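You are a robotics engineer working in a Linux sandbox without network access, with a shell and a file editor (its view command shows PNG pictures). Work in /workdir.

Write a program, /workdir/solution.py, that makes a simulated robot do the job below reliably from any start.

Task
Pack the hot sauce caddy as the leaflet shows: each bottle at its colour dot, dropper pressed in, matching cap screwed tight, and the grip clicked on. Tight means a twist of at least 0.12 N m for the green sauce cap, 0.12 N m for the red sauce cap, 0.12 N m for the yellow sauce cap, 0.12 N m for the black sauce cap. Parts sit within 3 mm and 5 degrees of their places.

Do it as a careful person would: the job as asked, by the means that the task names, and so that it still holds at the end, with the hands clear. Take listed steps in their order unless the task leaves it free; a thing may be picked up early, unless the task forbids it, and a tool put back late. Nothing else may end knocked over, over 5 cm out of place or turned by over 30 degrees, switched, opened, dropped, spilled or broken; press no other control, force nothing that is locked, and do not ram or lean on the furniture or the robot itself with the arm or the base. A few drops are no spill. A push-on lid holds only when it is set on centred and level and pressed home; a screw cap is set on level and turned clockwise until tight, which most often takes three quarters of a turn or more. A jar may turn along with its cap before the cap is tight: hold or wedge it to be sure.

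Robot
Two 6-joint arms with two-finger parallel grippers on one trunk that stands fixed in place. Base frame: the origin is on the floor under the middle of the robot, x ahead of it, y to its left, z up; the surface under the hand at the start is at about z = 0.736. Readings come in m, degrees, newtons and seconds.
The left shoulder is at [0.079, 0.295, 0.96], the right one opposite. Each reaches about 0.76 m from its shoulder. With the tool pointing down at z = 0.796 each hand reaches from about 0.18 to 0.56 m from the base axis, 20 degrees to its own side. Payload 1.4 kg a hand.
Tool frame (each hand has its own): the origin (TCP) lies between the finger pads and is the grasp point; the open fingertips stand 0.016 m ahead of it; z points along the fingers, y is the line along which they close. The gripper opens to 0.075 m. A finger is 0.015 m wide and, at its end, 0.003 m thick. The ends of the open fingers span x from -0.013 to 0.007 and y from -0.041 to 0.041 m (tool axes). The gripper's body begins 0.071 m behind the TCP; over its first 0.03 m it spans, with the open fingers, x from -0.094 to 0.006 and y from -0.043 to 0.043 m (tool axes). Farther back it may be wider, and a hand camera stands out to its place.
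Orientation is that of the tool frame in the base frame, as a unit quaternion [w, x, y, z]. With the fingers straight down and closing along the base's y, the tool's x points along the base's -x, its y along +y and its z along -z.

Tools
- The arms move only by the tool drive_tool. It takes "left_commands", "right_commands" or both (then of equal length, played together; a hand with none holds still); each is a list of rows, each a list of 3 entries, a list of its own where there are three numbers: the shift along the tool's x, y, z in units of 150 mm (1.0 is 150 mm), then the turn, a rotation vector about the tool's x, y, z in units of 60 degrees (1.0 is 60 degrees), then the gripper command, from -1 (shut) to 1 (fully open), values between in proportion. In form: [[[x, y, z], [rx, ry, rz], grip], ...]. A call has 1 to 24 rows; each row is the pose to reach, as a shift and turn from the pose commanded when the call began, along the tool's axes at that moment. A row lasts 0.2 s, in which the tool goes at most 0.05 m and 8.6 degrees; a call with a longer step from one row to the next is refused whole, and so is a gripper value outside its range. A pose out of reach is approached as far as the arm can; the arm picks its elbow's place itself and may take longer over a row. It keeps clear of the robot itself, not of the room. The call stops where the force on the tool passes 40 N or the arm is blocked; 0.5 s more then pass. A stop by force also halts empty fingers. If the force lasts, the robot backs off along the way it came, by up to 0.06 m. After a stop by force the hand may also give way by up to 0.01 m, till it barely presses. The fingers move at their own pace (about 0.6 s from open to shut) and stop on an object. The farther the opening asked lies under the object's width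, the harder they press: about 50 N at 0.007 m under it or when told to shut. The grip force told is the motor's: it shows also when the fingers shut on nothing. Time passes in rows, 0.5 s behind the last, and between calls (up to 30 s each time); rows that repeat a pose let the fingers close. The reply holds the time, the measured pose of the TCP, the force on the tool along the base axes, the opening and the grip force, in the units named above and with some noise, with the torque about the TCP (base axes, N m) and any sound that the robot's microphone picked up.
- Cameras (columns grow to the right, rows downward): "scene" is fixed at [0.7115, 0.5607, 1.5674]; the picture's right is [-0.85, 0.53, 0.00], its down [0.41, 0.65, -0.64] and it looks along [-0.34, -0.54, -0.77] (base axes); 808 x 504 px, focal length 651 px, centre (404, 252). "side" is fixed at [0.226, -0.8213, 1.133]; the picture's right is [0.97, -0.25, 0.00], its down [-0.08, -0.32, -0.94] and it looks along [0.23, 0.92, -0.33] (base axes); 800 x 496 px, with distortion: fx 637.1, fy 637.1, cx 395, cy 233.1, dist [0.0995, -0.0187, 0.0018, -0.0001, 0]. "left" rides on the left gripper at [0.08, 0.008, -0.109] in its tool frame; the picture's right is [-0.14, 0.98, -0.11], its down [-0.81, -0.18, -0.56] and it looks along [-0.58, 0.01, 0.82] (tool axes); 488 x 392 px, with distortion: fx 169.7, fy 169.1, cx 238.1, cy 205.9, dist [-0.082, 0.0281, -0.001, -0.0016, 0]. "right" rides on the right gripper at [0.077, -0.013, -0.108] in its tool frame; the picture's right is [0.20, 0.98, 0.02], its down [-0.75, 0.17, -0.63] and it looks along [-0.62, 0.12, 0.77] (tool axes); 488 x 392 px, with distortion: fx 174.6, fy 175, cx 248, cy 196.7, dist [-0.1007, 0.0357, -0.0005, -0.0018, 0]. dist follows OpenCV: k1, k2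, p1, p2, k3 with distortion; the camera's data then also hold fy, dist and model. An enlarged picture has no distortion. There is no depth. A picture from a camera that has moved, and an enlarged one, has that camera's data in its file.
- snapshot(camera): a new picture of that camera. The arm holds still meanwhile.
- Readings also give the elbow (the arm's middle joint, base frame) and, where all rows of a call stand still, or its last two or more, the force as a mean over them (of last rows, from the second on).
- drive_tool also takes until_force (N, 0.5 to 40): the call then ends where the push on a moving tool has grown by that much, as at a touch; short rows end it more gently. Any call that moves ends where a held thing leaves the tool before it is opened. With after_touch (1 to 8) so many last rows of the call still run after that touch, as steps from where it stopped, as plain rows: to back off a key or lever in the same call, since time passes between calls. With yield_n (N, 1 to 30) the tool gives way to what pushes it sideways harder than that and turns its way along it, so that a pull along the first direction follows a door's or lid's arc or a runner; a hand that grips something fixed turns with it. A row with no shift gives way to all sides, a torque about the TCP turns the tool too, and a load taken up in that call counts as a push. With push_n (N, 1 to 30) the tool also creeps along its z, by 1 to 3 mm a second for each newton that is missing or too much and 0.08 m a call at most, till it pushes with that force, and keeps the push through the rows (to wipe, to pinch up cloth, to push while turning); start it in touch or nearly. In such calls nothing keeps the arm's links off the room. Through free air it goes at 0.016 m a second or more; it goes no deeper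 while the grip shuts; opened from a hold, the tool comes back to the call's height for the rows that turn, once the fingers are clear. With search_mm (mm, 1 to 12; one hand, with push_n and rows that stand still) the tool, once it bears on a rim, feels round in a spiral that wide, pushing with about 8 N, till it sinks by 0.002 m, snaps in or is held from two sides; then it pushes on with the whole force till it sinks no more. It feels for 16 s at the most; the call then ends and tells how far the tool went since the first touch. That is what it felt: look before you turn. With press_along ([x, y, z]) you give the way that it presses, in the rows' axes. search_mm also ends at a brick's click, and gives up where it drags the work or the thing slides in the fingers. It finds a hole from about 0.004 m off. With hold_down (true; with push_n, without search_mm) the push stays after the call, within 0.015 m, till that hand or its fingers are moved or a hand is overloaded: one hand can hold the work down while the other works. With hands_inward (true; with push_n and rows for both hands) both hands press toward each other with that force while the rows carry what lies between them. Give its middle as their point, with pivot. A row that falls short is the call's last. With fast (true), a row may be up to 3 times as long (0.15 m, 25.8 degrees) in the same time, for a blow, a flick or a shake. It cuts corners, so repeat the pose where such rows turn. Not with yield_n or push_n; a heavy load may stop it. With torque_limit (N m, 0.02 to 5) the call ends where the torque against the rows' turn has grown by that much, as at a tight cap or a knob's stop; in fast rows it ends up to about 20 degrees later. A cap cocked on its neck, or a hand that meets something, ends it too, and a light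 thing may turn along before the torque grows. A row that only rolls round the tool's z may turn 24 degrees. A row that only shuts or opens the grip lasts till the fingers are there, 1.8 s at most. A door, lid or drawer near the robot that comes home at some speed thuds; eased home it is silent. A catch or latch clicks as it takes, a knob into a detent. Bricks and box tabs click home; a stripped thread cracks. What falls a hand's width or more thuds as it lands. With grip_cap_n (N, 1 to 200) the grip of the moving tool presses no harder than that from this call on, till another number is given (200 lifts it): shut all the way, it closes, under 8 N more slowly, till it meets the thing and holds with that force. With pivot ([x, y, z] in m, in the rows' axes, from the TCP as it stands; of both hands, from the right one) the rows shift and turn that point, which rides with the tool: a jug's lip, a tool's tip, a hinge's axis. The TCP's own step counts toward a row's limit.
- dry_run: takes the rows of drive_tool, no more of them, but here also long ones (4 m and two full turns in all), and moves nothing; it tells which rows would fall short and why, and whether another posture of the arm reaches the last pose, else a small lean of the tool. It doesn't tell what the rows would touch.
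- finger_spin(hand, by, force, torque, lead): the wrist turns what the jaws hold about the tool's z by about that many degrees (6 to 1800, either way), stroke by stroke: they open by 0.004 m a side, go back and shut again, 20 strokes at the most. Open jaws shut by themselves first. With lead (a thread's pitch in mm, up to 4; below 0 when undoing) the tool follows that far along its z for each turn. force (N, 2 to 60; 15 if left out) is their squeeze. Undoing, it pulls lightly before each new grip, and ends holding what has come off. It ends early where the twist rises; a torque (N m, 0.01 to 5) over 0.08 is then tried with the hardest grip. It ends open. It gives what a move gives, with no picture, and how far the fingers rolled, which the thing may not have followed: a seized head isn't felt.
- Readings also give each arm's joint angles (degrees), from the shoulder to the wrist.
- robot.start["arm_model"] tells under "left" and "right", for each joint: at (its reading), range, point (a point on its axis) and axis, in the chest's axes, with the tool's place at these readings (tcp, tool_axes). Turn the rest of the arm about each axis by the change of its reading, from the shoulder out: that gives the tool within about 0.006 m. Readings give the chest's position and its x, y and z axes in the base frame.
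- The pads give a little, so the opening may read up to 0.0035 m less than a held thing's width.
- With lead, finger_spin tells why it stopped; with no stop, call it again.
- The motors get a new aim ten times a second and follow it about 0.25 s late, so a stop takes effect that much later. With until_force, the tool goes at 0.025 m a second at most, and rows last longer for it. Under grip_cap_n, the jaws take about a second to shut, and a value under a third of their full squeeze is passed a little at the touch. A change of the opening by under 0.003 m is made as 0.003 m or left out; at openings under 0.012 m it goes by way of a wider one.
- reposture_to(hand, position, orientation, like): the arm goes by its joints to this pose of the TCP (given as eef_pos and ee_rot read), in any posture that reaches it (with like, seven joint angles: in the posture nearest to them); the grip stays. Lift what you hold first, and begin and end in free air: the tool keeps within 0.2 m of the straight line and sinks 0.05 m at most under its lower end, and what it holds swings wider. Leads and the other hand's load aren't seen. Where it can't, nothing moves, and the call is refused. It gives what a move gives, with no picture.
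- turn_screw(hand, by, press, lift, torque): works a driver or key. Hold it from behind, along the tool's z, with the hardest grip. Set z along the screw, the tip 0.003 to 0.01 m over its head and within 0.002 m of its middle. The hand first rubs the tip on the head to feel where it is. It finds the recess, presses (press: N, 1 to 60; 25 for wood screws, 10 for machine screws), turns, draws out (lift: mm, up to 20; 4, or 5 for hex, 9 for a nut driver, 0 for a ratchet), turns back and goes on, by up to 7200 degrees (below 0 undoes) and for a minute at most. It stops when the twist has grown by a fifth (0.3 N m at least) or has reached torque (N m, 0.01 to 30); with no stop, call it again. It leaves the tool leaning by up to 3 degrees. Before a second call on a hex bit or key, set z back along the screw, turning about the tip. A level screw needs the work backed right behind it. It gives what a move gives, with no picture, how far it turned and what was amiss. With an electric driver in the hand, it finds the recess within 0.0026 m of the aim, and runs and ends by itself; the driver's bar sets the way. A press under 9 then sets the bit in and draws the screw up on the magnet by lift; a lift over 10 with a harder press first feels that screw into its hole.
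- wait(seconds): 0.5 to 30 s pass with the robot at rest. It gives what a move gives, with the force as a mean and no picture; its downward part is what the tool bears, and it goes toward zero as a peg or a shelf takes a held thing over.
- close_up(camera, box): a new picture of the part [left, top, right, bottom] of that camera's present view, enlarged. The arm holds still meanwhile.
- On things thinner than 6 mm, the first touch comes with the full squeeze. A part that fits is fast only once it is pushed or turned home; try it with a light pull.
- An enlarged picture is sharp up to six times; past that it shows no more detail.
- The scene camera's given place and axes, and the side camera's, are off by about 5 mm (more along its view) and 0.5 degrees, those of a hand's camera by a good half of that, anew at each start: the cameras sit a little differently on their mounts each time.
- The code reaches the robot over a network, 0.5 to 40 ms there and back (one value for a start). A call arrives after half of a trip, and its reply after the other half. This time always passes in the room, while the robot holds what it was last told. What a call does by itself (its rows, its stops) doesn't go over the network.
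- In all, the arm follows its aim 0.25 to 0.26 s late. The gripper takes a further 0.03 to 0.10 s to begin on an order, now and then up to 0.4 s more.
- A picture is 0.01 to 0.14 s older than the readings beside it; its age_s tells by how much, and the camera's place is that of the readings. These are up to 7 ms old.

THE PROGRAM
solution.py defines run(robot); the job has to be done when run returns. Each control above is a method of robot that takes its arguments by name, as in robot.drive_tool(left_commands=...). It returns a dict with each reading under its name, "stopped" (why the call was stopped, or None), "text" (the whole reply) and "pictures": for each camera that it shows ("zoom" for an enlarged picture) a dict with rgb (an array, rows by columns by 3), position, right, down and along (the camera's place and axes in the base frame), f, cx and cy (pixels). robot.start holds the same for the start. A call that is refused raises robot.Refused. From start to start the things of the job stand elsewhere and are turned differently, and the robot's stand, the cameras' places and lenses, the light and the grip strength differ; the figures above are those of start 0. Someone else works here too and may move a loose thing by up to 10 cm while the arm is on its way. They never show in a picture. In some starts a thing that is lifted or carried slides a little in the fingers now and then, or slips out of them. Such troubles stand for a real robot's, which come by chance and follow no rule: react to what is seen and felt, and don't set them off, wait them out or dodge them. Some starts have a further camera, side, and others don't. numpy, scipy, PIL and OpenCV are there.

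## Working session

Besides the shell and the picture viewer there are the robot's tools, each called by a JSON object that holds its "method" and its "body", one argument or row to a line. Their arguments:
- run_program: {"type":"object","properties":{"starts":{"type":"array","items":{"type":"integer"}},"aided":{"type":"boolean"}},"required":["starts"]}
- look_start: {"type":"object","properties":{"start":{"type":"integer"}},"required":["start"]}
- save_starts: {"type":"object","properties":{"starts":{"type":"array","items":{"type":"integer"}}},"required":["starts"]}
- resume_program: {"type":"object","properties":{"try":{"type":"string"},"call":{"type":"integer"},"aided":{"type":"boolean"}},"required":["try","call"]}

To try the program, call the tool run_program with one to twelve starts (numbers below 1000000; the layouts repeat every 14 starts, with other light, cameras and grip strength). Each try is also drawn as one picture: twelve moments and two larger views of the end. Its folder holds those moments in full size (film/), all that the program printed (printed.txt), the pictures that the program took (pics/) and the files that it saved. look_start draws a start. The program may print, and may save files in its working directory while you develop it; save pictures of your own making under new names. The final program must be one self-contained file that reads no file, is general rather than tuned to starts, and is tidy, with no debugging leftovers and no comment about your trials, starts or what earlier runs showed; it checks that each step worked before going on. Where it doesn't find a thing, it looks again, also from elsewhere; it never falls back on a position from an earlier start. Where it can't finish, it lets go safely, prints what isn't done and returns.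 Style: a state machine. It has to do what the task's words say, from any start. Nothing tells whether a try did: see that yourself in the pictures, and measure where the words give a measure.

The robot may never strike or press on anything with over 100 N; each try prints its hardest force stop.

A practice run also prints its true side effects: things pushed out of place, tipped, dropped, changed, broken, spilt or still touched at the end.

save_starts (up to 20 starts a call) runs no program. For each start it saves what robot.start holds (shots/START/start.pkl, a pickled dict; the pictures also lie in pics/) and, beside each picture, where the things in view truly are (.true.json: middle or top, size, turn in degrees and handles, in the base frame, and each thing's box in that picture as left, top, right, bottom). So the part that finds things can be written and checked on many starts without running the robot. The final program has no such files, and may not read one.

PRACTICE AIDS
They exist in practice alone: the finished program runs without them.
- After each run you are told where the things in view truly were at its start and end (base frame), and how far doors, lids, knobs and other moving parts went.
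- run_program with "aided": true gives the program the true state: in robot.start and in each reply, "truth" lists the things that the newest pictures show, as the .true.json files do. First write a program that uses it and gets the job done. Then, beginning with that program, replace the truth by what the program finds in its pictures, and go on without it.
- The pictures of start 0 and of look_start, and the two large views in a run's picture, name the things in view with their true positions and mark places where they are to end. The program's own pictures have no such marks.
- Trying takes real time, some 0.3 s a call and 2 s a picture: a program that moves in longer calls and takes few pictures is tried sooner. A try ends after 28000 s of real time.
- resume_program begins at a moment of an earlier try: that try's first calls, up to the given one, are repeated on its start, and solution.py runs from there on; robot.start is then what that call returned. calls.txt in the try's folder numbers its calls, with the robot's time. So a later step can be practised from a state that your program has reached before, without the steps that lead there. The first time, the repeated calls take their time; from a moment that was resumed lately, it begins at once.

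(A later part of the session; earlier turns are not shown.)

```bash
cd /workdir && cat src/50_station.py src/55_search.py
```

```text
# ---------------------------------------------------------------- the robot and what it knows of the table

GOOD_FIT = 0.64


class Station:
    """The arms, the cameras and the estimate of where everything is."""

    def __init__(self, robot):
        self.robot, self.estimator = robot, Estimator()
        self.arms = [Arm(self, side) for side in ("left", "right")]
        self.cameras = {arm.side: Camera(robot, arm.side, arm.mount) for arm in self.arms}
        for name, picture in robot.start["pictures"].items():
            if name not in self.cameras:
                frame = Frame(self.estimator, None, camera_pose(picture), spread(7, 7, 0.5, 0.5))
                self.cameras[name] = Camera(robot, name, frame)
        self.table = Frame(self.estimator, None, pose(p=(0, 0, 0.738)), spread(0, 9, 0, 0))
        self.trunk = Body(trunk_shape(), Frame(self.estimator))
        self.parts, self.sounds, self.spots, self.mishaps = [], [], [], []
        self.caddy = self.add(CADDY)
        self.bottles = [self.add(BOTTLE, colour, self.caddy) for colour in COLOURS]
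        self.tall, self.low = self.add(TALL_DIVIDER, base=self.caddy), self.add(LOW_DIVIDER, base=self.caddy)
        self.grip = self.add(GRIP, base=self.tall)
        self.caps = [self.add(CAP, bottle.colour, bottle) for bottle in self.bottles]
        self.boards, self.leaflet = [self.add(PARTS_BOARD), self.add(BOARD)], self.add(LEAFLET)
        self.droppers = [self.add(DROPPER, base=bottle) for bottle in self.bottles]

    def add(self, kind, colour=None, base=None):
        self.parts.append(Part(kind, Frame(self.estimator, self.table), colour, base))
        return self.parts[-1]

    @property
    def scale(self):
        return self.estimator.scale

    @property
    def level(self):
        return self.table.world()[2, 3]

    def call(self, control, **arguments):
        reply = getattr(self.robot, control)(**arguments)
        for arm in self.arms:
            arm.read(reply)
        self.sounds += [str(reply["heard"])] if reply.get("heard") else []
        return reply

    def partner(self, arm):
        return self.arms[arm is self.arms[0]]

    def allows(self, arm, q, path):
        """Whether the robot lets an arm stand at joints while the other goes along a path, with some room to spare."""
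        other, path = self.partner(arm), np.add(path, 1.5 * DEG * np.eye(6)[0])
        way = [*np.linspace(other.aim, path[0] * [0, 1, 1, 1, 1, 1], 5)[1:], *path]
        stay = [*np.linspace(arm.aim, q, 5)[1:], *[q] * len(path)]
        return "the other" not in self.robot.dry_run(**arm.commands(stay), **other.commands(way))["text"]

    def fixed_cameras(self):
        return [camera for camera in self.cameras.values() if not camera.frame.parent]

    def workspace(self, step):
        """A grid on the part of the table that the hands can reach."""
        return corners(np.arange(0.23, 0.75 + step / 2, step), np.arange(-0.58, 0.65 + step / 2, step), (self.level,))

    def known(self):
        return [part for part in self.parts if part.known]

    def blockers(self):
        return self.known() + [body for arm in self.arms for body in (*arm.fingers, arm.palm, arm.wrist, arm)]

    def attach(self, part, parent, sigma, T=None):
        """From now on the part moves with a parent frame."""
        part.frame.place(parent, inv(parent.world()) @ (part.pose if T is None else T), sigma)

    def fit(self, body, views, coarse, blockers):
        """Pulls the estimate being tried to the edges in the views; gives their traces."""
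        stages = [(2 * coarse + 3, (1.5 * coarse + 1, coarse + 0.5))] if coarse else []
        for reach, widths in stages + [(4, (1.8, 1.3, 1.3))]:
            traces = [t for t in (Trace(view, body, blockers) for view in views) if len(t.ids) >= 16]
            for trace in traces:
                trace.search(reach)
            for width in widths if traces else ():
                self.estimator.solve(*map(sum, zip(*(trace.equations(width) for trace in traces))))
        return traces

    def match(self, body, view, blockers):
        """The merit of the best fit of a body in one view, and the state that it leads to."""
        estimator, best = self.estimator, (0, None)
        trace = Trace(view, body, blockers)
        for guess, coarse in [(estimator.kept, 1)] + trace.guesses() if len(trace.ids) >= 16 else ():
            estimator.x = guess
            for fitted in self.fit(body, [view], coarse, blockers):
                merit = fitted.merit - 0.003 * estimator.surprise
                if merit > best[0]:
                    best = merit, estimator.outcome()
        estimator.x = estimator.kept
        return best

    def consensus(self, body, views, blockers):
        """The worth of a body's best fit to several views together, the views that agree, and the estimate."""
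        traces = [t for t in (Trace(view, body, blockers) for view in views) if len(t.ids) >= 24 and t.share > 0.22]
        views = [t.view for t in sorted(traces, key=lambda t: -t.share)]
        estimator, start, best = self.estimator, self.estimator.state(), (0, [], None)
        for lead in range(len(views)):
            merits, agreeing = [], []
            for view in views[lead:] + views[:lead]:
                merit, state = self.match(body, view, blockers)
                merits.append(merit)
                if merit >= GOOD_FIT:
                    estimator.restore(state)
                    agreeing.append(view)
                elif not agreeing:
                    break
            worth = np.maximum(np.subtract(merits, 0.5), 0).sum()
            if agreeing and worth > best[0]:
                best = worth, agreeing, estimator.x
            estimator.restore(start)
            if min(merits) > GOOD_FIT + 0.1:
                break
        return best

    def locate(self, body, views, least=1, others=(), blockers=None, standard=0.0):
        """Fits a body to the views that bear it out, if there are enough, and tells how many do.

        Unless it fits very well, other poses are tried for it too, and taken if they fit clearly better.
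        """
        blockers, estimator, frame = self.blockers() if blockers is None else blockers, self.estimator, body.frame
        worth, agreeing, x = self.consensus(body, views, blockers)
        if len(others) and (len(agreeing) < 2 or worth < 0.39 * len(agreeing)):
            kept, worth = frame.T, 1.12 * worth
            for T in others:
                frame.T = inv(frame.parent.world()) @ T
                rival = self.consensus(body, views, blockers)
                if rival[0] > worth:
                    debug("  rival %.2f > %.2f" % (rival[0], worth))  # DEV
                    kept, (worth, agreeing, x) = frame.T, rival
            frame.T = kept
        first = [t for t in (Trace(view, body, blockers) for view in views) if len(t.ids) >= 24 and t.share > 0.22]  # DEV
        traces = []
        if len(agreeing) >= least:
            estimator.x = x
            traces = self.fit(body, agreeing, 0, blockers)
            traces = traces if sum(trace.merit - standard for trace in traces) > 0 else []
        debug_fit(self, body, first, traces)  # DEV
        estimator.restore(estimator.outcome() if traces else estimator.state())
        estimator.commit()
        return len(traces)

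    def hidden(self, points, eye, body=None, grow=0.0):
        """Whether something that is known, other than a body, lies between each point and the eye."""
        return np.any([other.hides(points, eye, grow) for other in self.blockers() if other is not body], 0)

    def colours(self, points, views, body=None):
        """The colours that the views show at the points."""
        found = [np.zeros((0, 3))]
        for view in views:
            pixels = view.project(points)[0]
            x, y = pixels[view.inside(pixels) & ~self.hidden(points, view.eye, body)].round().astype(int).T
            found.append(view.rgb[y, x])
        return np.vstack(found)

    def doubt(self, body, camera):
        """The standard deviation of a body's place as a camera would see it."""
        M = body.frame.twist() - camera.frame.twist()
        M = M[:3] - cross_matrix(body.centre) @ M[3:]
        M = cross_matrix(unit(body.centre - camera.frame.world()[:3, 3])) @ M
        return np.sqrt(np.linalg.eigvalsh(M @ self.estimator.P @ M.T)[-1])

    def photograph(self, body, taken, cameras=None):
        """Close views of a body from every camera that can see it; views already taken are used again."""
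        outline = apply(body.sized, body.shape.vertices)
        points = apply(body.sized, body.kind.cloud[::len(body.kind.cloud) // 40 + 1])
        views = []
        for camera in cameras or self.cameras.values():
            eye, pad = camera.frame.world()[:3, 3], 3 * self.doubt(body, camera) + 6 * MM
            box = camera.box_around(outline, pad)
            if box is None or self.hidden(points, eye, body).mean() > 0.85:
                continue
            wanted = camera.f * camera.size[0] / (box[2] - box[0])
            fitting = [view for view in taken if view.frame is camera.frame and view.f > 0.7 * wanted
                       and view.inside(view.project(outline)[0], pad * view.f / norm(body.centre - eye)).all()]
            views.append(fitting[0] if fitting else camera.shoot(box))
        taken += views
        return views

    def look(self, *parts):
        """Locates parts near where they are thought to be; tells for each how many cameras saw it."""
        taken = []
        return [self.locate(part, self.photograph(part, taken), others=self.slips(part),
                            standard=0.78 * (part.kind.small and part.frame.parent is self.table)) for part in parts]

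    def slips(self, part):
        """The poses to which a part may have slid if it is held."""
        if part.frame.parent not in self.arms:
            return []
        pinch = part.frame.parent.world() @ pose(p=PAD)
        turns = np.array([-22, -13, -6, 6, 13, 22] if not part.kind.small else [-14, 14]) * DEG
        return [*(pinch @ pose(rot(1, turns)) @ inv(pinch) @ part.pose), shifted(part.pose, -7 * MM * UP)]

    def find_mouth(self, part):
        """Of the poses in which a hollow part has much the same outline, takes the one where its mouth looks darkest.

        A mouth that no camera faces counts as a little darker than its rim.
        """
        views, middle, darkness = self.photograph(part, []), pose(p=part.shape.centre * part.scale), []
        flips = pose(rot(0, np.arange(0, 360, 180 if part.kind.round else 90) * DEG))
        poses = part.pose @ middle @ flips @ inv(middle)
        for T in poses:
            shades = [[self.colours(apply(T, points * MM * part.scale), [view], part).max(1) for points in part.kind.mouth]
                      for view in views if unit(view.eye - T[:3, 3]) @ T[:3, 2] < -0.35]
            ratios = [(np.median(rim) + 10) / (np.median(inner) + 10) for inner, rim in shades if len(inner) * len(rim) > 40]
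            darkness.append(np.mean(ratios or [1.25]))
            debug("mouth", part, "tilt %.0f" % (tilt_of(T) / DEG), *("%.2f" % r for r in ratios))  # DEV
        part.frame.T = inv(part.frame.parent.world()) @ poses[np.argmax(darkness)]

    def calibrate_mount(self, arm):
        """Finds where a hand's camera truly sits from how it sees the fingers."""
        camera = self.cameras[arm.side]
        outline = Body(fingers_outline(arm.gap / MM), arm)
        view = camera.shoot(camera.box_around(apply(outline.pose, outline.shape.points), 0.012))
        return self.locate(outline, [view], blockers=())


# ---------------------------------------------------------------- searching

class Search:
    """Looks for things all over the table, in one wide view from each camera. The arms hold still meanwhile."""

    def __init__(self, station):
        self.station, self.refuted = station, []
        points = np.vstack([station.workspace(0.04) + height * UP for height in (0, 0.16)])
        self.views = [view for view in (camera.panorama(points) for camera in station.cameras.values()) if view]

    def score(self, part, poses, shifts, grain, views, outline=True):
        """How much the views look like the part at each sized pose under each shift."""
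        kind, total, middles = part.kind, 0, apply(poses, [part.shape.centre])[:, 0]
        for view in views:
            shrink = max(1, round(0.45 * grain * view.f / np.median(norm(middles - view.eye))))
            tints = view.tinted(shrink, part.colour or kind.tint)
            score = view.sample(tints, shrink, apply(poses, kind.core), 0, shifts)
            if outline:
                toward = unit(np.einsum("ij,ijk->ik", view.eye - middles, poses[:, :3, :3]))
                angles = np.round(np.array([heading(toward), np.arcsin(toward[:, 2])]).T / (10 * DEG)).astype(int)
                points, tangents = np.swapaxes([part.shape.sketch(*a) for a in angles.tolist()], 0, 1)
                points, ahead = apply(poses, points), apply(poses, points + MM * tangents)
                across = heading(view.project(ahead)[0] - view.project(points)[0]) / np.pi + 0.5
                layers = np.round(across * view.BINS) % view.BINS
                edges = view.sample(view.ridges(shrink), shrink, points, layers, shifts)
                score = np.sqrt(np.clip(score, 0.02, 0.5) * 2) * (edges + 0.03)
            total = total + score
        return total / (len(views) + 0.5)

    @staticmethod
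    def variants(part, rests):
        """The sized poses in which a part can rest over the origin, at every yaw that looks different.

        Of yaws that look alike, it is the one nearest to the part's last.
        """
        kind, scale, poses = part.kind, part.scale, []
        for R in rests:
            T = kind.resting(R, scale, kind.shape.centre) * [scale, scale, scale, 1]
            span = 2 * np.pi / (len(kind.turns) if abs(R[2, 2]) > 0.99 else 1)
            reach = norm(apply(T, kind.shape.vertices)[:, :2]).max()
            yaws = np.linspace(-span / 2, span / 2, int(0.7 * span * reach / kind.grain) + 1, False)
            poses += list(pose(rot(2, heading(part.pose[:3, 0]) + yaws)) @ T)
        return np.array([T for T in poses if kind is not LEAFLET or T[0, 0] > 0.5])

    def best(self, part, poses, shifts, grain, views, count=1):
        """The best scores among shifted poses, with the poses; none of them close to a better one."""
        load = [other for other in self.station.parts if other is part or other.rides_on([part]) and not other.kind.small]
        scores = np.mean([self.score(each, poses @ inv(part.sized) @ each.sized, shifts, grain, views) for each in load], 0)
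        poses, scores = shifted(poses, shifts[scores.argmax(1)]), scores.max(1)
        middles, found = apply(poses, [part.shape.centre])[:, 0], []
        while len(found) < count and scores.max() > -np.inf:
            k = scores.argmax()
            found.append((scores[k], poses[k]))
            scores[norm(middles - middles[k]) < 3 * grain + 0.005] = -np.inf
        return found

    def refine(self, part, T, views):
        """The best score near a sized pose, and the best pose; for a small part, one for each way it can rest."""
        kind, middle, steps = part.kind, apply(T, [part.shape.centre]), np.arange(-2, 3)
        if kind.small:
            views = [view for view in views if view.inside(view.project(middle)[0])[0]
                     and not self.station.hidden(middle, view.eye)[0]] or views
            shifts = corners(2 * steps, 2 * steps, np.arange(6) * 2.5) * MM + [*middle[0, :2], self.station.level]
            scores, poses = zip(*(self.best(part, shifted(self.variants(part, [R]), shifts[0]), shifts - shifts[0],
                                            kind.grain, views)[0] for R in kind.rests))
            return max(scores[0], 0.9 * max(scores)), poses
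        for grain in kind.grain * np.array((0.6,) if kind.grasps else (1, 0.7, 0.45, 0.25)):
            moves = steps * grain / 2
            yaws = np.add.outer(moves[1:4] / part.radius, (0, np.pi) if kind.round else 0).ravel()
            shifts = corners(moves, moves, moves[1:4] if kind.grasps else (0,))
            score, T = self.best(part, pose(rot(2, yaws), middle) @ shifted(T, -middle), shifts, grain, views)[0]
        return score, [T]

    def candidates(self, part, rests, views):
        """Likely scores and sized poses of a part that rests on the table or on a board."""
        kind, station = part.kind, self.station
        tiles, steps = station.workspace(8 * kind.grain), (np.arange(8) - 3.5) * kind.grain
        shifts = corners(steps, steps, (0,) if kind in GROUNDED else (0, BOARD_TOP * MM * station.scale))
        variants = self.variants(part, rests)
        specks = pose(np.eye(3) * 0.01, tiles + apply(variants[0], kind.core).mean(0) * UP)
        tints = self.score(part, specks, shifts, kind.grain, views, outline=False).max(1)
        poses = shifted(variants, tiles[tints >= 0.15 * tints.max(), None]).reshape(-1, 4, 4)
        rough = [T for _, T in self.best(part, poses, shifts, kind.grain, views, 40) if self.vacant(part, T)]
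        return [self.refine(part, T, views) for T in rough[:24 if kind.grasps else 5]]

    def vacant(self, part, T):
        """Whether a part at a sized pose would stay out of the things that are known."""
        points = apply(T, np.vstack([part.kind.core, [part.shape.centre]]))
        return all(other.shape.distance(apply(inv(other.sized), points)).min() > 0 for other in self.station.known()
                   if other.kind.grasps or part.kind in GROUNDED)

    def outline(self, board):
        """Finds the sides of the board on which bottles and caps stand, as the clearest straight edges round them."""
        station, half = self.station, board.shape.vertices.max(0) * board.scale
        spots = [part.spot() for part in station.bottles + station.caps if part.found]
        spots = [spot for spot in spots if spot[2] > station.level + half[2] / 2]
        if not spots:
            return False
        T = pose(p=(*np.mean(spots, 0)[:2], station.level))
        sides, reach = np.full(4, 0.08), np.arange(50, 240, 1.5) * MM
        for span, count in ((42, 29), (3, 7), (0.8, 5)):
            yaws, scores = np.linspace(-span, span, count) * DEG, np.zeros((count, 4, len(reach)))
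            for k, view in itertools.product(range(4), self.views):
                frames = T @ pose(rot(2, yaws + k * np.pi / 2))
                points = apply(frames, corners(reach, np.linspace(-sides[k - 1], sides[k - 3], 18)[1:-1], half[2:]))
                inner, outer = (np.float32(view.project(points + by * frames[:, None, :3, 0])[0]) for by in (-0.002, 0.002))
                change = np.subtract(*(cv2.remap(view.tone, p, None, cv2.INTER_LINEAR) for p in (inner, outer)))
                seen = view.shows(inner) & view.shows(outer)
                for flags, some in zip(seen, points):
                    flags[flags] = ~station.hidden(some[flags], view.eye, board, 4 * MM)
                change = (change * seen[..., None]).reshape(count, len(reach), -1, 3).mean(2)
                scores[:, k] += np.sqrt(norm(change) + 4) * (reach > apply(inv(frames), spots)[..., :1].max(1))
            best = scores.max(2).sum(1).argmax()
            T, sides = T @ pose(rot(2, yaws[best])), reach[scores[best].argmax(1)]
        station.attach(board, station.table, spread(3, 0, 0, 2), T @ pose(p=(*(sides[:2] - sides[2:]) / 2, 0)))
        board.offset = np.diag([*(sides[:2] + sides[2:]) / (2 * half[:2]), 1, 1])
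        return True

    def confirm(self, part, poses):
        """If close views bear out a part at one of some sized poses, it is found and located there."""
        station = self.station
        T, *others = np.array(poses) / [*[part.scale] * 3, 1]
        sigma = spread(3, 3, 0.15 / part.radius, 0.2 / part.radius)
        if part.kind in GROUNDED:
            T[2, 3], sigma = station.level, spread(3, 0, 0, 2) if station.known() else spread(20, 0, 0, 5)
            turned = heading((inv(part.pose) @ T)[:3, 0])
            others = [T @ pose(rot(2, -np.copysign(np.pi / 2, turned)))]
        standard, last = max((0.79 if station.known() else 0.85) - 0.03 * part.misses, 0.7), part.pose
        station.attach(part, station.table, sigma, T)
        part.found = True
        if part.colour:
            colours = station.colours(apply(part.sized, part.kind.core), self.views, part)
            part.found = max(COLOURS, key=lambda colour: likeness(colours, colour).sum()) == part.colour
        if part.found and part.kind.grasps:
            views = station.photograph(part, [])
            least = min(sum(Trace(view, part, station.blockers()).share > 0.55 for view in views) // 2, 1 + part.kind.small)
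            part.found = station.locate(part, views, least + 1, others, standard=standard) > 0
        if not part.found:
            station.attach(part, station.table, sigma, last)
        elif part.kind.mouth:
            station.find_mouth(part)

    def find(self, part):
        """Finds a part wherever it stands or lies. Until something is known, the cameras don't agree closely."""
        if part.kind is BOARD:
            part.found = self.outline(part)
            return
        groups = [self.views] if self.station.known() else [[view] for view in self.views]
        upright, *others = part.kind.rests
        for rests in [[upright]] + [others] * (len(others) > 0 and not part.kind.small):
            found = [candidate for views in groups for candidate in self.candidates(part, rests, views)]
            found = [(score, poses) for score, poses in found if score > 0.1 and not any(
                kind is part.kind and norm(place - poses[0][:3, 3]) < 0.01 for kind, place in self.refuted)]
            for score, poses in sorted(found, key=lambda candidate: -candidate[0])[:3]:
                debug("candidate", part, "%.2f" % score, poses[0][:3, 3] / MM)  # DEV
                self.confirm(part, poses)
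                if part.found:
                    part.misses = 0
                    return
                if not part.colour:
                    self.refuted.append((part.kind, poses[0][:3, 3]))
        part.misses += 1
```

```bash
cd /workdir && cat src/60_plan.py
```

```text
# ---------------------------------------------------------------- planning

ROOMY, TAKING_GAP, LEAVING_GAP, RETURN_GAP = 0.03, 0.016, 0.008, 0.006
STROKE_STEP, RELEASE_COST = 5 * DEG, 40
BEST_REACH = 0.39  # how far ahead both hands have the most freedom at the height of the caps


def lifted(tools, height):
    """Tool poses moved as nearly upward as goes without moving along the line of closing."""
    closing = tools[..., :3, 1]
    return shifted(tools, height * unit(UP - closing * closing[..., 2:]))


def elbow_room(spines, other):
    """How far an arm in each posture is from where the robot would stop it for the other arm's sake."""
    return norm(spines[..., :9, None, :] - other[:8]).min((-1, -2)) - 0.172


def longest_run(flags):
    """The indices of the longest unbroken run of true flags in a ring."""
    breaks = np.flatnonzero(~np.r_[False, flags, flags, False])
    k = np.diff(breaks).argmax()
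    return np.arange(breaks[k], breaks[k + 1] - 1) % len(flags)


class Planner:
    """Chooses grasps and paths that the arms can reach and that touch nothing."""

    def __init__(self, station, without=None):
        self.station, self.without = station, without

    def obstacles(self, arm, ignore=()):
        """The trunk and all that is known but for some parts, the arm's load, and what sits on them."""
        spared = [arm.held, self.without, *ignore]
        return [self.station.trunk] + [part for part in self.station.known() if not part.rides_on(spared)]

    def clearance(self, points, obstacles, margins=0.0, table=True):
        """For each set of points, the least room between them and the table or an obstacle."""
        room = np.minimum(points[..., 2] - self.station.level * table, 2 * ROOMY)
        for body in obstacles:
            sized = body.sized
            box = apply(sized, body.shape.vertices)
            low, high = box.min(0) - 1.4 * ROOMY, box.max(0) + 1.4 * ROOMY
            near = np.nonzero((points[..., 1] > low[1]) & (points[..., 1] < high[1]) & (points[..., 2] < high[2]))
            inside = ((points[near] > low) & (points[near] < high)).all(-1)
            near = tuple(index[inside] for index in near)
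            for first in range(0, inside.sum(), 20000):
                some = tuple(index[first:first + 20000] for index in near)
                room[some] = np.minimum(room[some], body.shape.distance(apply(inv(sized), points[some])))
        return np.minimum((room - margins).min(-1), ROOMY)

    def rate(self, arm, tools, opening, obstacles, lift, most=60):
        """The cost of having the hand at each pose and raising it from there.

        It is infinite where the hand can't be, and for all but the likeliest poses of each row.
        """
        q = arm.rough_solve(np.stack([tools, lifted(tools, lift)]))
        slack, (_, _, elbow, _, yaw, roll) = arm.slack(q), np.moveaxis(q[0], -1, 0)
        cost = np.tensordot((1.5, 0.7), 0.012 / (np.maximum(slack, 0) + 0.012), 1)
        cost += 4 * np.maximum(1.1 - elbow, 0) ** 2 + 0.3 * (yaw - np.pi / 2) ** 2 + 0.25 * (yaw - np.pi / 2) ** 6
        cost += 0.08 * roll ** 2
        for T in self.station.mishaps:
            cost += 2 * np.exp(-np.sum(((tools - T) / [0.6, 0.6, 0.6, 0.05]) ** 2, (-1, -2)))
        cost[slack.min(0) < 0] = np.inf
        cost[cost.argsort().argsort() >= most] = np.inf
        able = np.isfinite(cost)
        if able.any():
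            points = arm.hand_cloud(q[:, able], opening)
            from_pads = norm(apply(inv(tools[able][0]), points[0, 0])[:, ::2])
            room = self.clearance(points, obstacles, np.interp(from_pads, (0.02, 0.07), (0, 4 * MM))).min(0)
            cost[able] += np.where(room > 0, 0.006 / (np.abs(room) + 0.002), np.inf)
        return cost

    def holds(self, arm, part, grasp, poses, gap, lift):
        """For each pose of a part, the cost of the best way to have a grasp on it, and the tool in the part's axes."""
        holds = part.kind.turns @ grasp.tool(part.scale)
        tools, opening = np.asarray(poses)[:, None] @ holds, min(grasp.width * part.scale + gap, WIDEST)
        cost = self.rate(arm, tools, opening, self.obstacles(arm, [part]), lift, 60 // len(poses) + 2)
        lever = np.cross((part.kind.cloud.mean(0) - grasp.point) @ grasp.R, [0, 1, 0])
        cost += (part.kind.weight * tools[..., 2, :3] @ lever / 0.05) ** 2
        return cost.min(1), holds[cost.argmin(1)]

    def transfer(self, part, goals, rise, drop, penalties=0, grasps=None):
        """The arm and grasp that take a part from where it is to the best of some goals, and the cost.

        The goal is given in the table's frame.
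        """
        best = SimpleNamespace(cost=np.inf)
        for grasp, arm in itertools.product(sorted(grasps or part.kind.grasps, key=lambda g: g.cost), self.station.arms):
            if grasp.cost + np.min(penalties) >= best.cost:
                break
            (taking,), (hold,) = self.holds(arm, part, grasp, [part.pose], TAKING_GAP, rise)
            if grasp.cost + taking < best.cost:
                cost = grasp.cost + taking + self.holds(arm, part, grasp, goals, LEAVING_GAP, drop)[0] + penalties
                if cost.min() < best.cost:
                    best = SimpleNamespace(cost=cost.min(), arm=arm, hold=hold, width=grasp.width * part.scale,
                                           rise=rise, goal=inv(self.station.table.world()) @ goals[cost.argmin()])
        return best

    def delivery(self, part):
        """The transfer of a part straight to its seat."""
        rise, drop = (2 * MM, 0.01) if part.entered else (part.kind.rise, part.depth + 0.004)
        capped = any(cap.base is part and cap.tight for cap in self.station.caps)
        goals = shifted(part.seat, part.releases[:, None] * UP)
        return self.transfer(part, goals, rise, drop, RELEASE_COST * part.releases, CAPPED_GRASPS if capped else None)

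    def effort(self, part):
        """About what it costs to get a part to its seat, straight or by a detour."""
        return min(self.delivery(part).cost, 6 + self.transfer(part, [part.pose], part.kind.rise, 0).cost)

    def leaving(self, arm, goals, drop):
        """The cost of setting an arm's load down as it is held: at each goal, in each of its turns."""
        tools = np.reshape(goals, (-1, 1, 4, 4)) @ arm.held.kind.turns @ inv(arm.held.frame.local())
        return self.rate(arm, tools, arm.gap + LEAVING_GAP, self.obstacles(arm), drop, 60 // (len(goals) + 1) + 3)

    def seating(self, arm):
        """The cost of letting an arm's load go in its seat: at each height, in each of its turns."""
        part, heights = arm.held, arm.held.releases[:, None]
        return self.leaving(arm, shifted(part.seat, heights * UP), part.depth) + RELEASE_COST * heights

    def room_for(self, part, poses, others):
        """How far a part would be from the other things at each pose."""
        others = [other for other in others if other is not part]
        return np.concatenate([self.clearance(apply(some, part.kind.cloud * part.scale), others, table=False)
                               for some in np.array_split(poses, len(poses) // 250 + 1)])

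    def overhang(self, spots):
        """How far spots lie outside the area that the things on the table span."""
        things = [apply(part.sized, part.shape.vertices) for part in self.station.known() if part.kind is not LEAFLET]
        hull = ConvexHull(np.vstack(things)[:, :2]).equations
        return (spots[:, :2] @ hull[:, :2].T + hull[:, 2]).max(1)

    def berthing(self):
        """The transfer of the caddy to a free place on the table where both hands can work on it."""
        station = self.station
        x, y, yaw = corners(np.arange(-4, 7) / 100, np.arange(-24, 25) / 200, np.arange(-24, 25, 6) * DEG).T
        poses = pose(rot(2, yaw), np.column_stack([x + BEST_REACH, y, 0 * x + station.level]))
        cost = (x / 0.03) ** 2 + (y / 0.08) ** 2 + (yaw / (14 * DEG)) ** 2
        cost += (np.maximum(self.overhang(poses[:, :3, 3]) + 0.03, 0) / 0.01) ** 2
        cost += np.interp(self.room_for(station.caddy, poses, station.known()), (0, 0.004, 0.012, 0.03), (50, 5, 1, 0))
        chosen = np.argsort(cost)[:30]
        return self.transfer(station.caddy, poses[chosen], 0.018, 0.015, cost[chosen])

    def stops(self, part, most_tilt=np.inf, shun=()):
        """Poses in which a part can be put aside, well away from some parts.

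        They are on the bare table or where it or something else has stood. The tall divider is never stood up.
        """
        station, kind, known, random = self.station, part.kind, self.station.known(), np.random.default_rng(0)
        bare, former = station.workspace(0.035), station.spots + [part.spot()] * (part.frame.parent is station.table)
        places = (bare[self.overhang(bare) < -0.02], known), (former, [other for other in known if other.kind.grasps])
        stops = []
        for rest in [R for R in kind.rests[kind is TALL_DIVIDER:] if tilt_of(R) < most_tilt]:
            yaws = np.arange(12) * np.pi / 6 if abs(rest[2, 2]) < 0.99 else np.arange(1 if kind.round else 4) * np.pi / 4
            resting, free = np.array([kind.resting(R, part.scale, kind.cloud.mean(0)) for R in rot(2, yaws) @ rest]), []
            for spots, others in places:
                poses = shifted(resting, np.reshape(spots, (-1, 1, 3))).reshape(-1, 4, 4)
                free += [T for T in poses[self.room_for(part, poses, others) > 0.012]
                         if all(norm((T[:3, 3] - other.centre)[:2]) > 0.125 for other in shun)]
            stops += sorted(free, key=lambda T: abs(T[0, 3] - BEST_REACH) + 0.1 * random.random())[:50]
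        return np.reshape(stops, (-1, 4, 4))

    def staging(self, part, shun=()):
        """The transfer of a part to a free spot from which it gets to its seat in one or two more."""
        station, stops = self.station, self.stops(part, tilt_of(part.pose) + 20 * DEG, shun)
        if not len(stops):
            return SimpleNamespace(cost=np.inf)
        costs = np.array([self.holds(arm, part, grasp, [*stops, part.seat], TAKING_GAP, 0.025)[0] + grasp.cost / 2
                          for grasp, arm in itertools.product(part.kind.grasps, station.arms)])
        hops = (costs[:, :-1, None] + costs[:, None]).min(0) + 2
        onward = np.minimum(hops[:, -1], (hops[:, :-1] + hops[:, -1]).min(1))
        plan = self.transfer(part, stops, part.kind.rise, 0.015, onward)
        if np.isinf(plan.cost) and part.kind.small:
            plan = self.transfer(part, np.array([self.leaning(part, T) for T in stops]), part.kind.rise, 0.015, onward)
        return plan

    @staticmethod
    def leaning(part, T):
        """A pose from which a small part tips back into a resting one when it is let go."""
        points, leaned = part.kind.cloud * part.scale, T @ pose(lying(25))
        return shifted(leaned, (apply(T, points)[:, 2].min() - apply(leaned, points)[:, 2].min()) * UP)

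    def strokes(self, arm, cap, ignore):
        """For each grasp on a cap, with more and with less room to spare: its cost, tool poses clockwise round the
        origin, the joints and the hand's points when the cap is screwed down, and at which poses the hand is free."""
        turns = pose(rot(2, np.arange(0, -2 * np.pi, -STROKE_STEP)))
        places = apply(cap.base.sized, np.outer((SCREWED_DOWN, cap.fitting.height + 3), UP * MM))
        for grasp in CAP_GRASPS:
            tools = turns @ grasp.tool(cap.scale)
            q = arm.rough_solve(shifted(tools, places[:, None]))
            points, able = arm.hand_cloud(q[0], grasp.width * cap.scale + RETURN_GAP), arm.slack(q).min(0) > 0
            room = np.zeros(len(tools))
            room[able] = self.clearance(points[able], self.obstacles(arm, ignore))
            for margin, risk in ((3 * MM, 0), (MM, 2.5)):
                yield 14 * (grasp.slant - 0.24) ** 2 + risk, tools, q[0], points, room > margin

    def screwing(self, cap):
        """How one hand holds a bottle and the other turns its cap, and the cost."""
        station, best, bottle = self.station, SimpleNamespace(cost=np.inf), cap.base
        width, tops = SHOULDER_GRASPS[0].width * bottle.scale, [part for part in station.parts if part.base is bottle]
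        holds = np.array([pose(rot(2, np.arange(72) * 5 * DEG)) @ grasp.tool(bottle.scale) for grasp in SHOULDER_GRASPS])
        for turner, holder in itertools.permutations(station.arms):
            costs = self.rate(holder, bottle.pose @ holds, width + TAKING_GAP, self.obstacles(holder, [bottle]), 0.04, 12)
            strokes = list(self.strokes(turner, cap, tops)) if np.isfinite(costs).any() else ()
            for holding, hold in zip(costs[np.isfinite(costs)], holds[np.isfinite(costs)]):
                q = holder.rough_solve(bottle.pose @ hold)
                hand = holder.hand_at(q, width)
                for turning, tools, path, points, free in strokes:
                    room = elbow_room(turner.spine(path), holder.spine(q))
                    free = free & (room > -0.04)
                    if holding + turning + 40 / np.clip(free.sum() - 1, 1, 18) >= best.cost:
                        continue
                    free[free] = self.clearance(points[free], hand) > 5 * MM
                    for run in (longest_run(flags)[:19] for flags in (free, free & (room > 0.02))):
                        cost = holding + turning + 40 / max(len(run) - 1, 1) + 40 * np.max(0.04 - room[run], initial=0)
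                        if len(run) > 4 and cost < best.cost and station.allows(holder, q, path[run]):
                            best = SimpleNamespace(cost=cost, arm=holder, hold=hold, width=width,
                                                   turner=turner, stroke=tools[run])
        return best

    def vantage(self, arm, points, not_near=()):
        """Joints that keep an arm aside and out of the fixed cameras' sight, with its own camera on the points."""
        station, camera = self.station, self.station.cameras[arm.side]
        x, y, z, yaw, slant, roll = np.random.default_rng(0).uniform(
            (0.2, 0.3, 0.25, -0.8, 0, -0.5), (0.4, 0.53, 0.4, 1.2, 0.9, 1.6), (2500, 6)).T
        q = arm.joints_for(pose(rot(2, yaw * arm.sign) @ DOWN @ rot(1, -slant) @ rot(2, -roll * arm.sign),
                                np.column_stack([x, -y * arm.sign, z + station.level])))
        q = q[(arm.slack(q) > 2 * DEG) & (q[:, 1] > -18 * DEG) & (np.abs(arm.spine(q)[..., 1]).min(1) > 0.29)]
        mount = arm.mount.local()
        in_tool = apply(inv(arm.predict(q)), points)
        local = apply(inv(mount), in_tool)
        pixels = camera.pixels(local)
        seen = ((pixels > 15) & (pixels < camera.size - 15)).all(-1)
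        for body in (*arm.fingers, arm.palm):
            eye, *ends = apply(inv(body.offset), np.vstack([mount[:3, 3], in_tool[seen]]))
            seen[seen] = ~body.shape.hides(np.array(ends), eye, 8 * MM)
        worth = (seen * np.minimum(0.4 / norm(local), 1) ** 2).mean(1)
        for fixed in station.fixed_cameras():
            eye = fixed.frame.world()[:3, 3]
            spine = arm.spine(q) - eye
            aside = np.sum(spine ** 2, -1)[..., None] - (spine @ unit(points - eye).T) ** 2
            worth -= (aside < 0.075 ** 2).any(1).mean(1)
        for eye in not_near:
            worth -= np.exp(-(norm(apply(arm.predict(q), [mount[:3, 3]])[:, 0] - eye) / 0.09) ** 2)
        return q[worth.argmax()]

    def raised(self, arm, q, height, nearer=0.0):
        """Joints that hold the hand higher, and nearer if asked. Where the arm's reach ends, it leans, then comes nearer."""
        T, steps = lifted(arm.predict(q), height) @ pose(p=PAD), np.arange(60)[:, None]
        inward = unit((arm.base - T[:3, 3]) * [1, 1, 0])
        leans = to_matrix(np.minimum(steps, 12) * DEG * np.cross(UP, inward))
        shifts = (nearer + 0.005 * np.maximum(steps - 12, 0)) * inward
        options = arm.rough_solve(pose(leans @ T[:3, :3], T[:3, 3] + shifts) @ pose(p=-PAD))
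        able = arm.elbow(options) > min(arm.elbow(q), arm.LOW[2] + arm.SPARE[2])
        able[:12] &= options[:12, 3] < arm.HIGH[3] - DEG
        return np.clip(options[np.argmax(able)], arm.LOW + DEG, arm.HIGH - DEG)

    def waypoints(self, arm, ends):
        """Joints over both ends of a move, and scattered round the way between them."""
        over = [self.raised(arm, q, *detour) for q in ends
                for detour in itertools.product((0.03, 0.06, 0.1, 0.15, 0.21), (0, 0.04))]
        shares, *shifts = np.random.default_rng(len(self.station.mishaps)).uniform(
            (-0.4, -0.12, -0.09, 0), (1.4, 0.09, 0.09, 0.2), (50, 4)).T
        between = arm.predict(ends[0] + np.outer(np.clip(shares, 0, 1), ends[1] - ends[0]))
        return np.vstack([over, np.clip(arm.rough_solve(shifted(between, np.transpose(shifts))),
                                        arm.LOW + arm.SPARE, arm.HIGH - arm.SPARE)])

    def route(self, arm, goal):
        """Joint waypoints to a goal: a short way on which the hand and its load keep well clear of everything."""
        other, ends = self.station.partner(arm), np.array([arm.q, goal])
        obstacles, at_ends = self.obstacles(arm) + other.hand_at(other.q, other.gap), arm.cloud(ends)
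        crowded = min(elbow_room(arm.spine(ends), other.spine(other.q)).min() - 0.01, 0)

        def room(q, points):
            return np.minimum(self.clearance(points, obstacles), elbow_room(arm.spine(q), other.spine(other.q)) - crowded)

        def toll(a, b):
            q = np.linspace(a, b, int(arm.sweep(a, b) / 0.012) + 2)
            points = arm.cloud(q)
            free, away = room(q, points), norm(points - at_ends[:, None]).min(-1)
            least = [np.interp(d, (0.02, 0.06, 0.15), (r, max(r, 0), 4 * MM)) for d, r in zip(away, granted)]
            if (free < np.min(least, 0)).any():
                return np.inf
            return 10 * arm.sweep(a, b) * np.mean(np.maximum(1 - free / 0.026, 0) ** 2)

        granted, nodes = np.minimum(room(ends, at_ends) - 2 * MM, 4 * MM), self.waypoints(arm, ends)
        nodes = np.vstack([ends, nodes[room(nodes, arm.cloud(nodes)) > granted.min()]])
        cost, checked = arm.sweep(nodes, nodes[:, None]) + 0.04, np.eye(len(nodes), dtype=bool)
        for _ in range(600):
            remaining, onward = dijkstra(cost * np.where(checked, 1, 1.15), indices=1, return_predecessors=True)
            if np.isinf(remaining[0]):
                break
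            way = [0]
            while way[-1] != 1:
                way.append(onward[way[-1]])
            legs = [leg for leg in zip(way, way[1:]) if not checked[leg]]
            if not legs:
                debug("route", arm.side, "cost %.2f" % remaining[0], room(ends, at_ends) / MM, _, np.array(way))  # DEV
                return nodes[way[1:]]
            a, b = min(legs, key=cost.__getitem__)
            cost[a, b] = cost[b, a] = cost[a, b] + toll(nodes[a], nodes[b])
            checked[a, b] = checked[b, a] = True
        debug("route", arm.side, "NONE", room(ends, at_ends) / MM, _)  # DEV
        raise Trouble(f"the {arm.side} arm has no free way")
```

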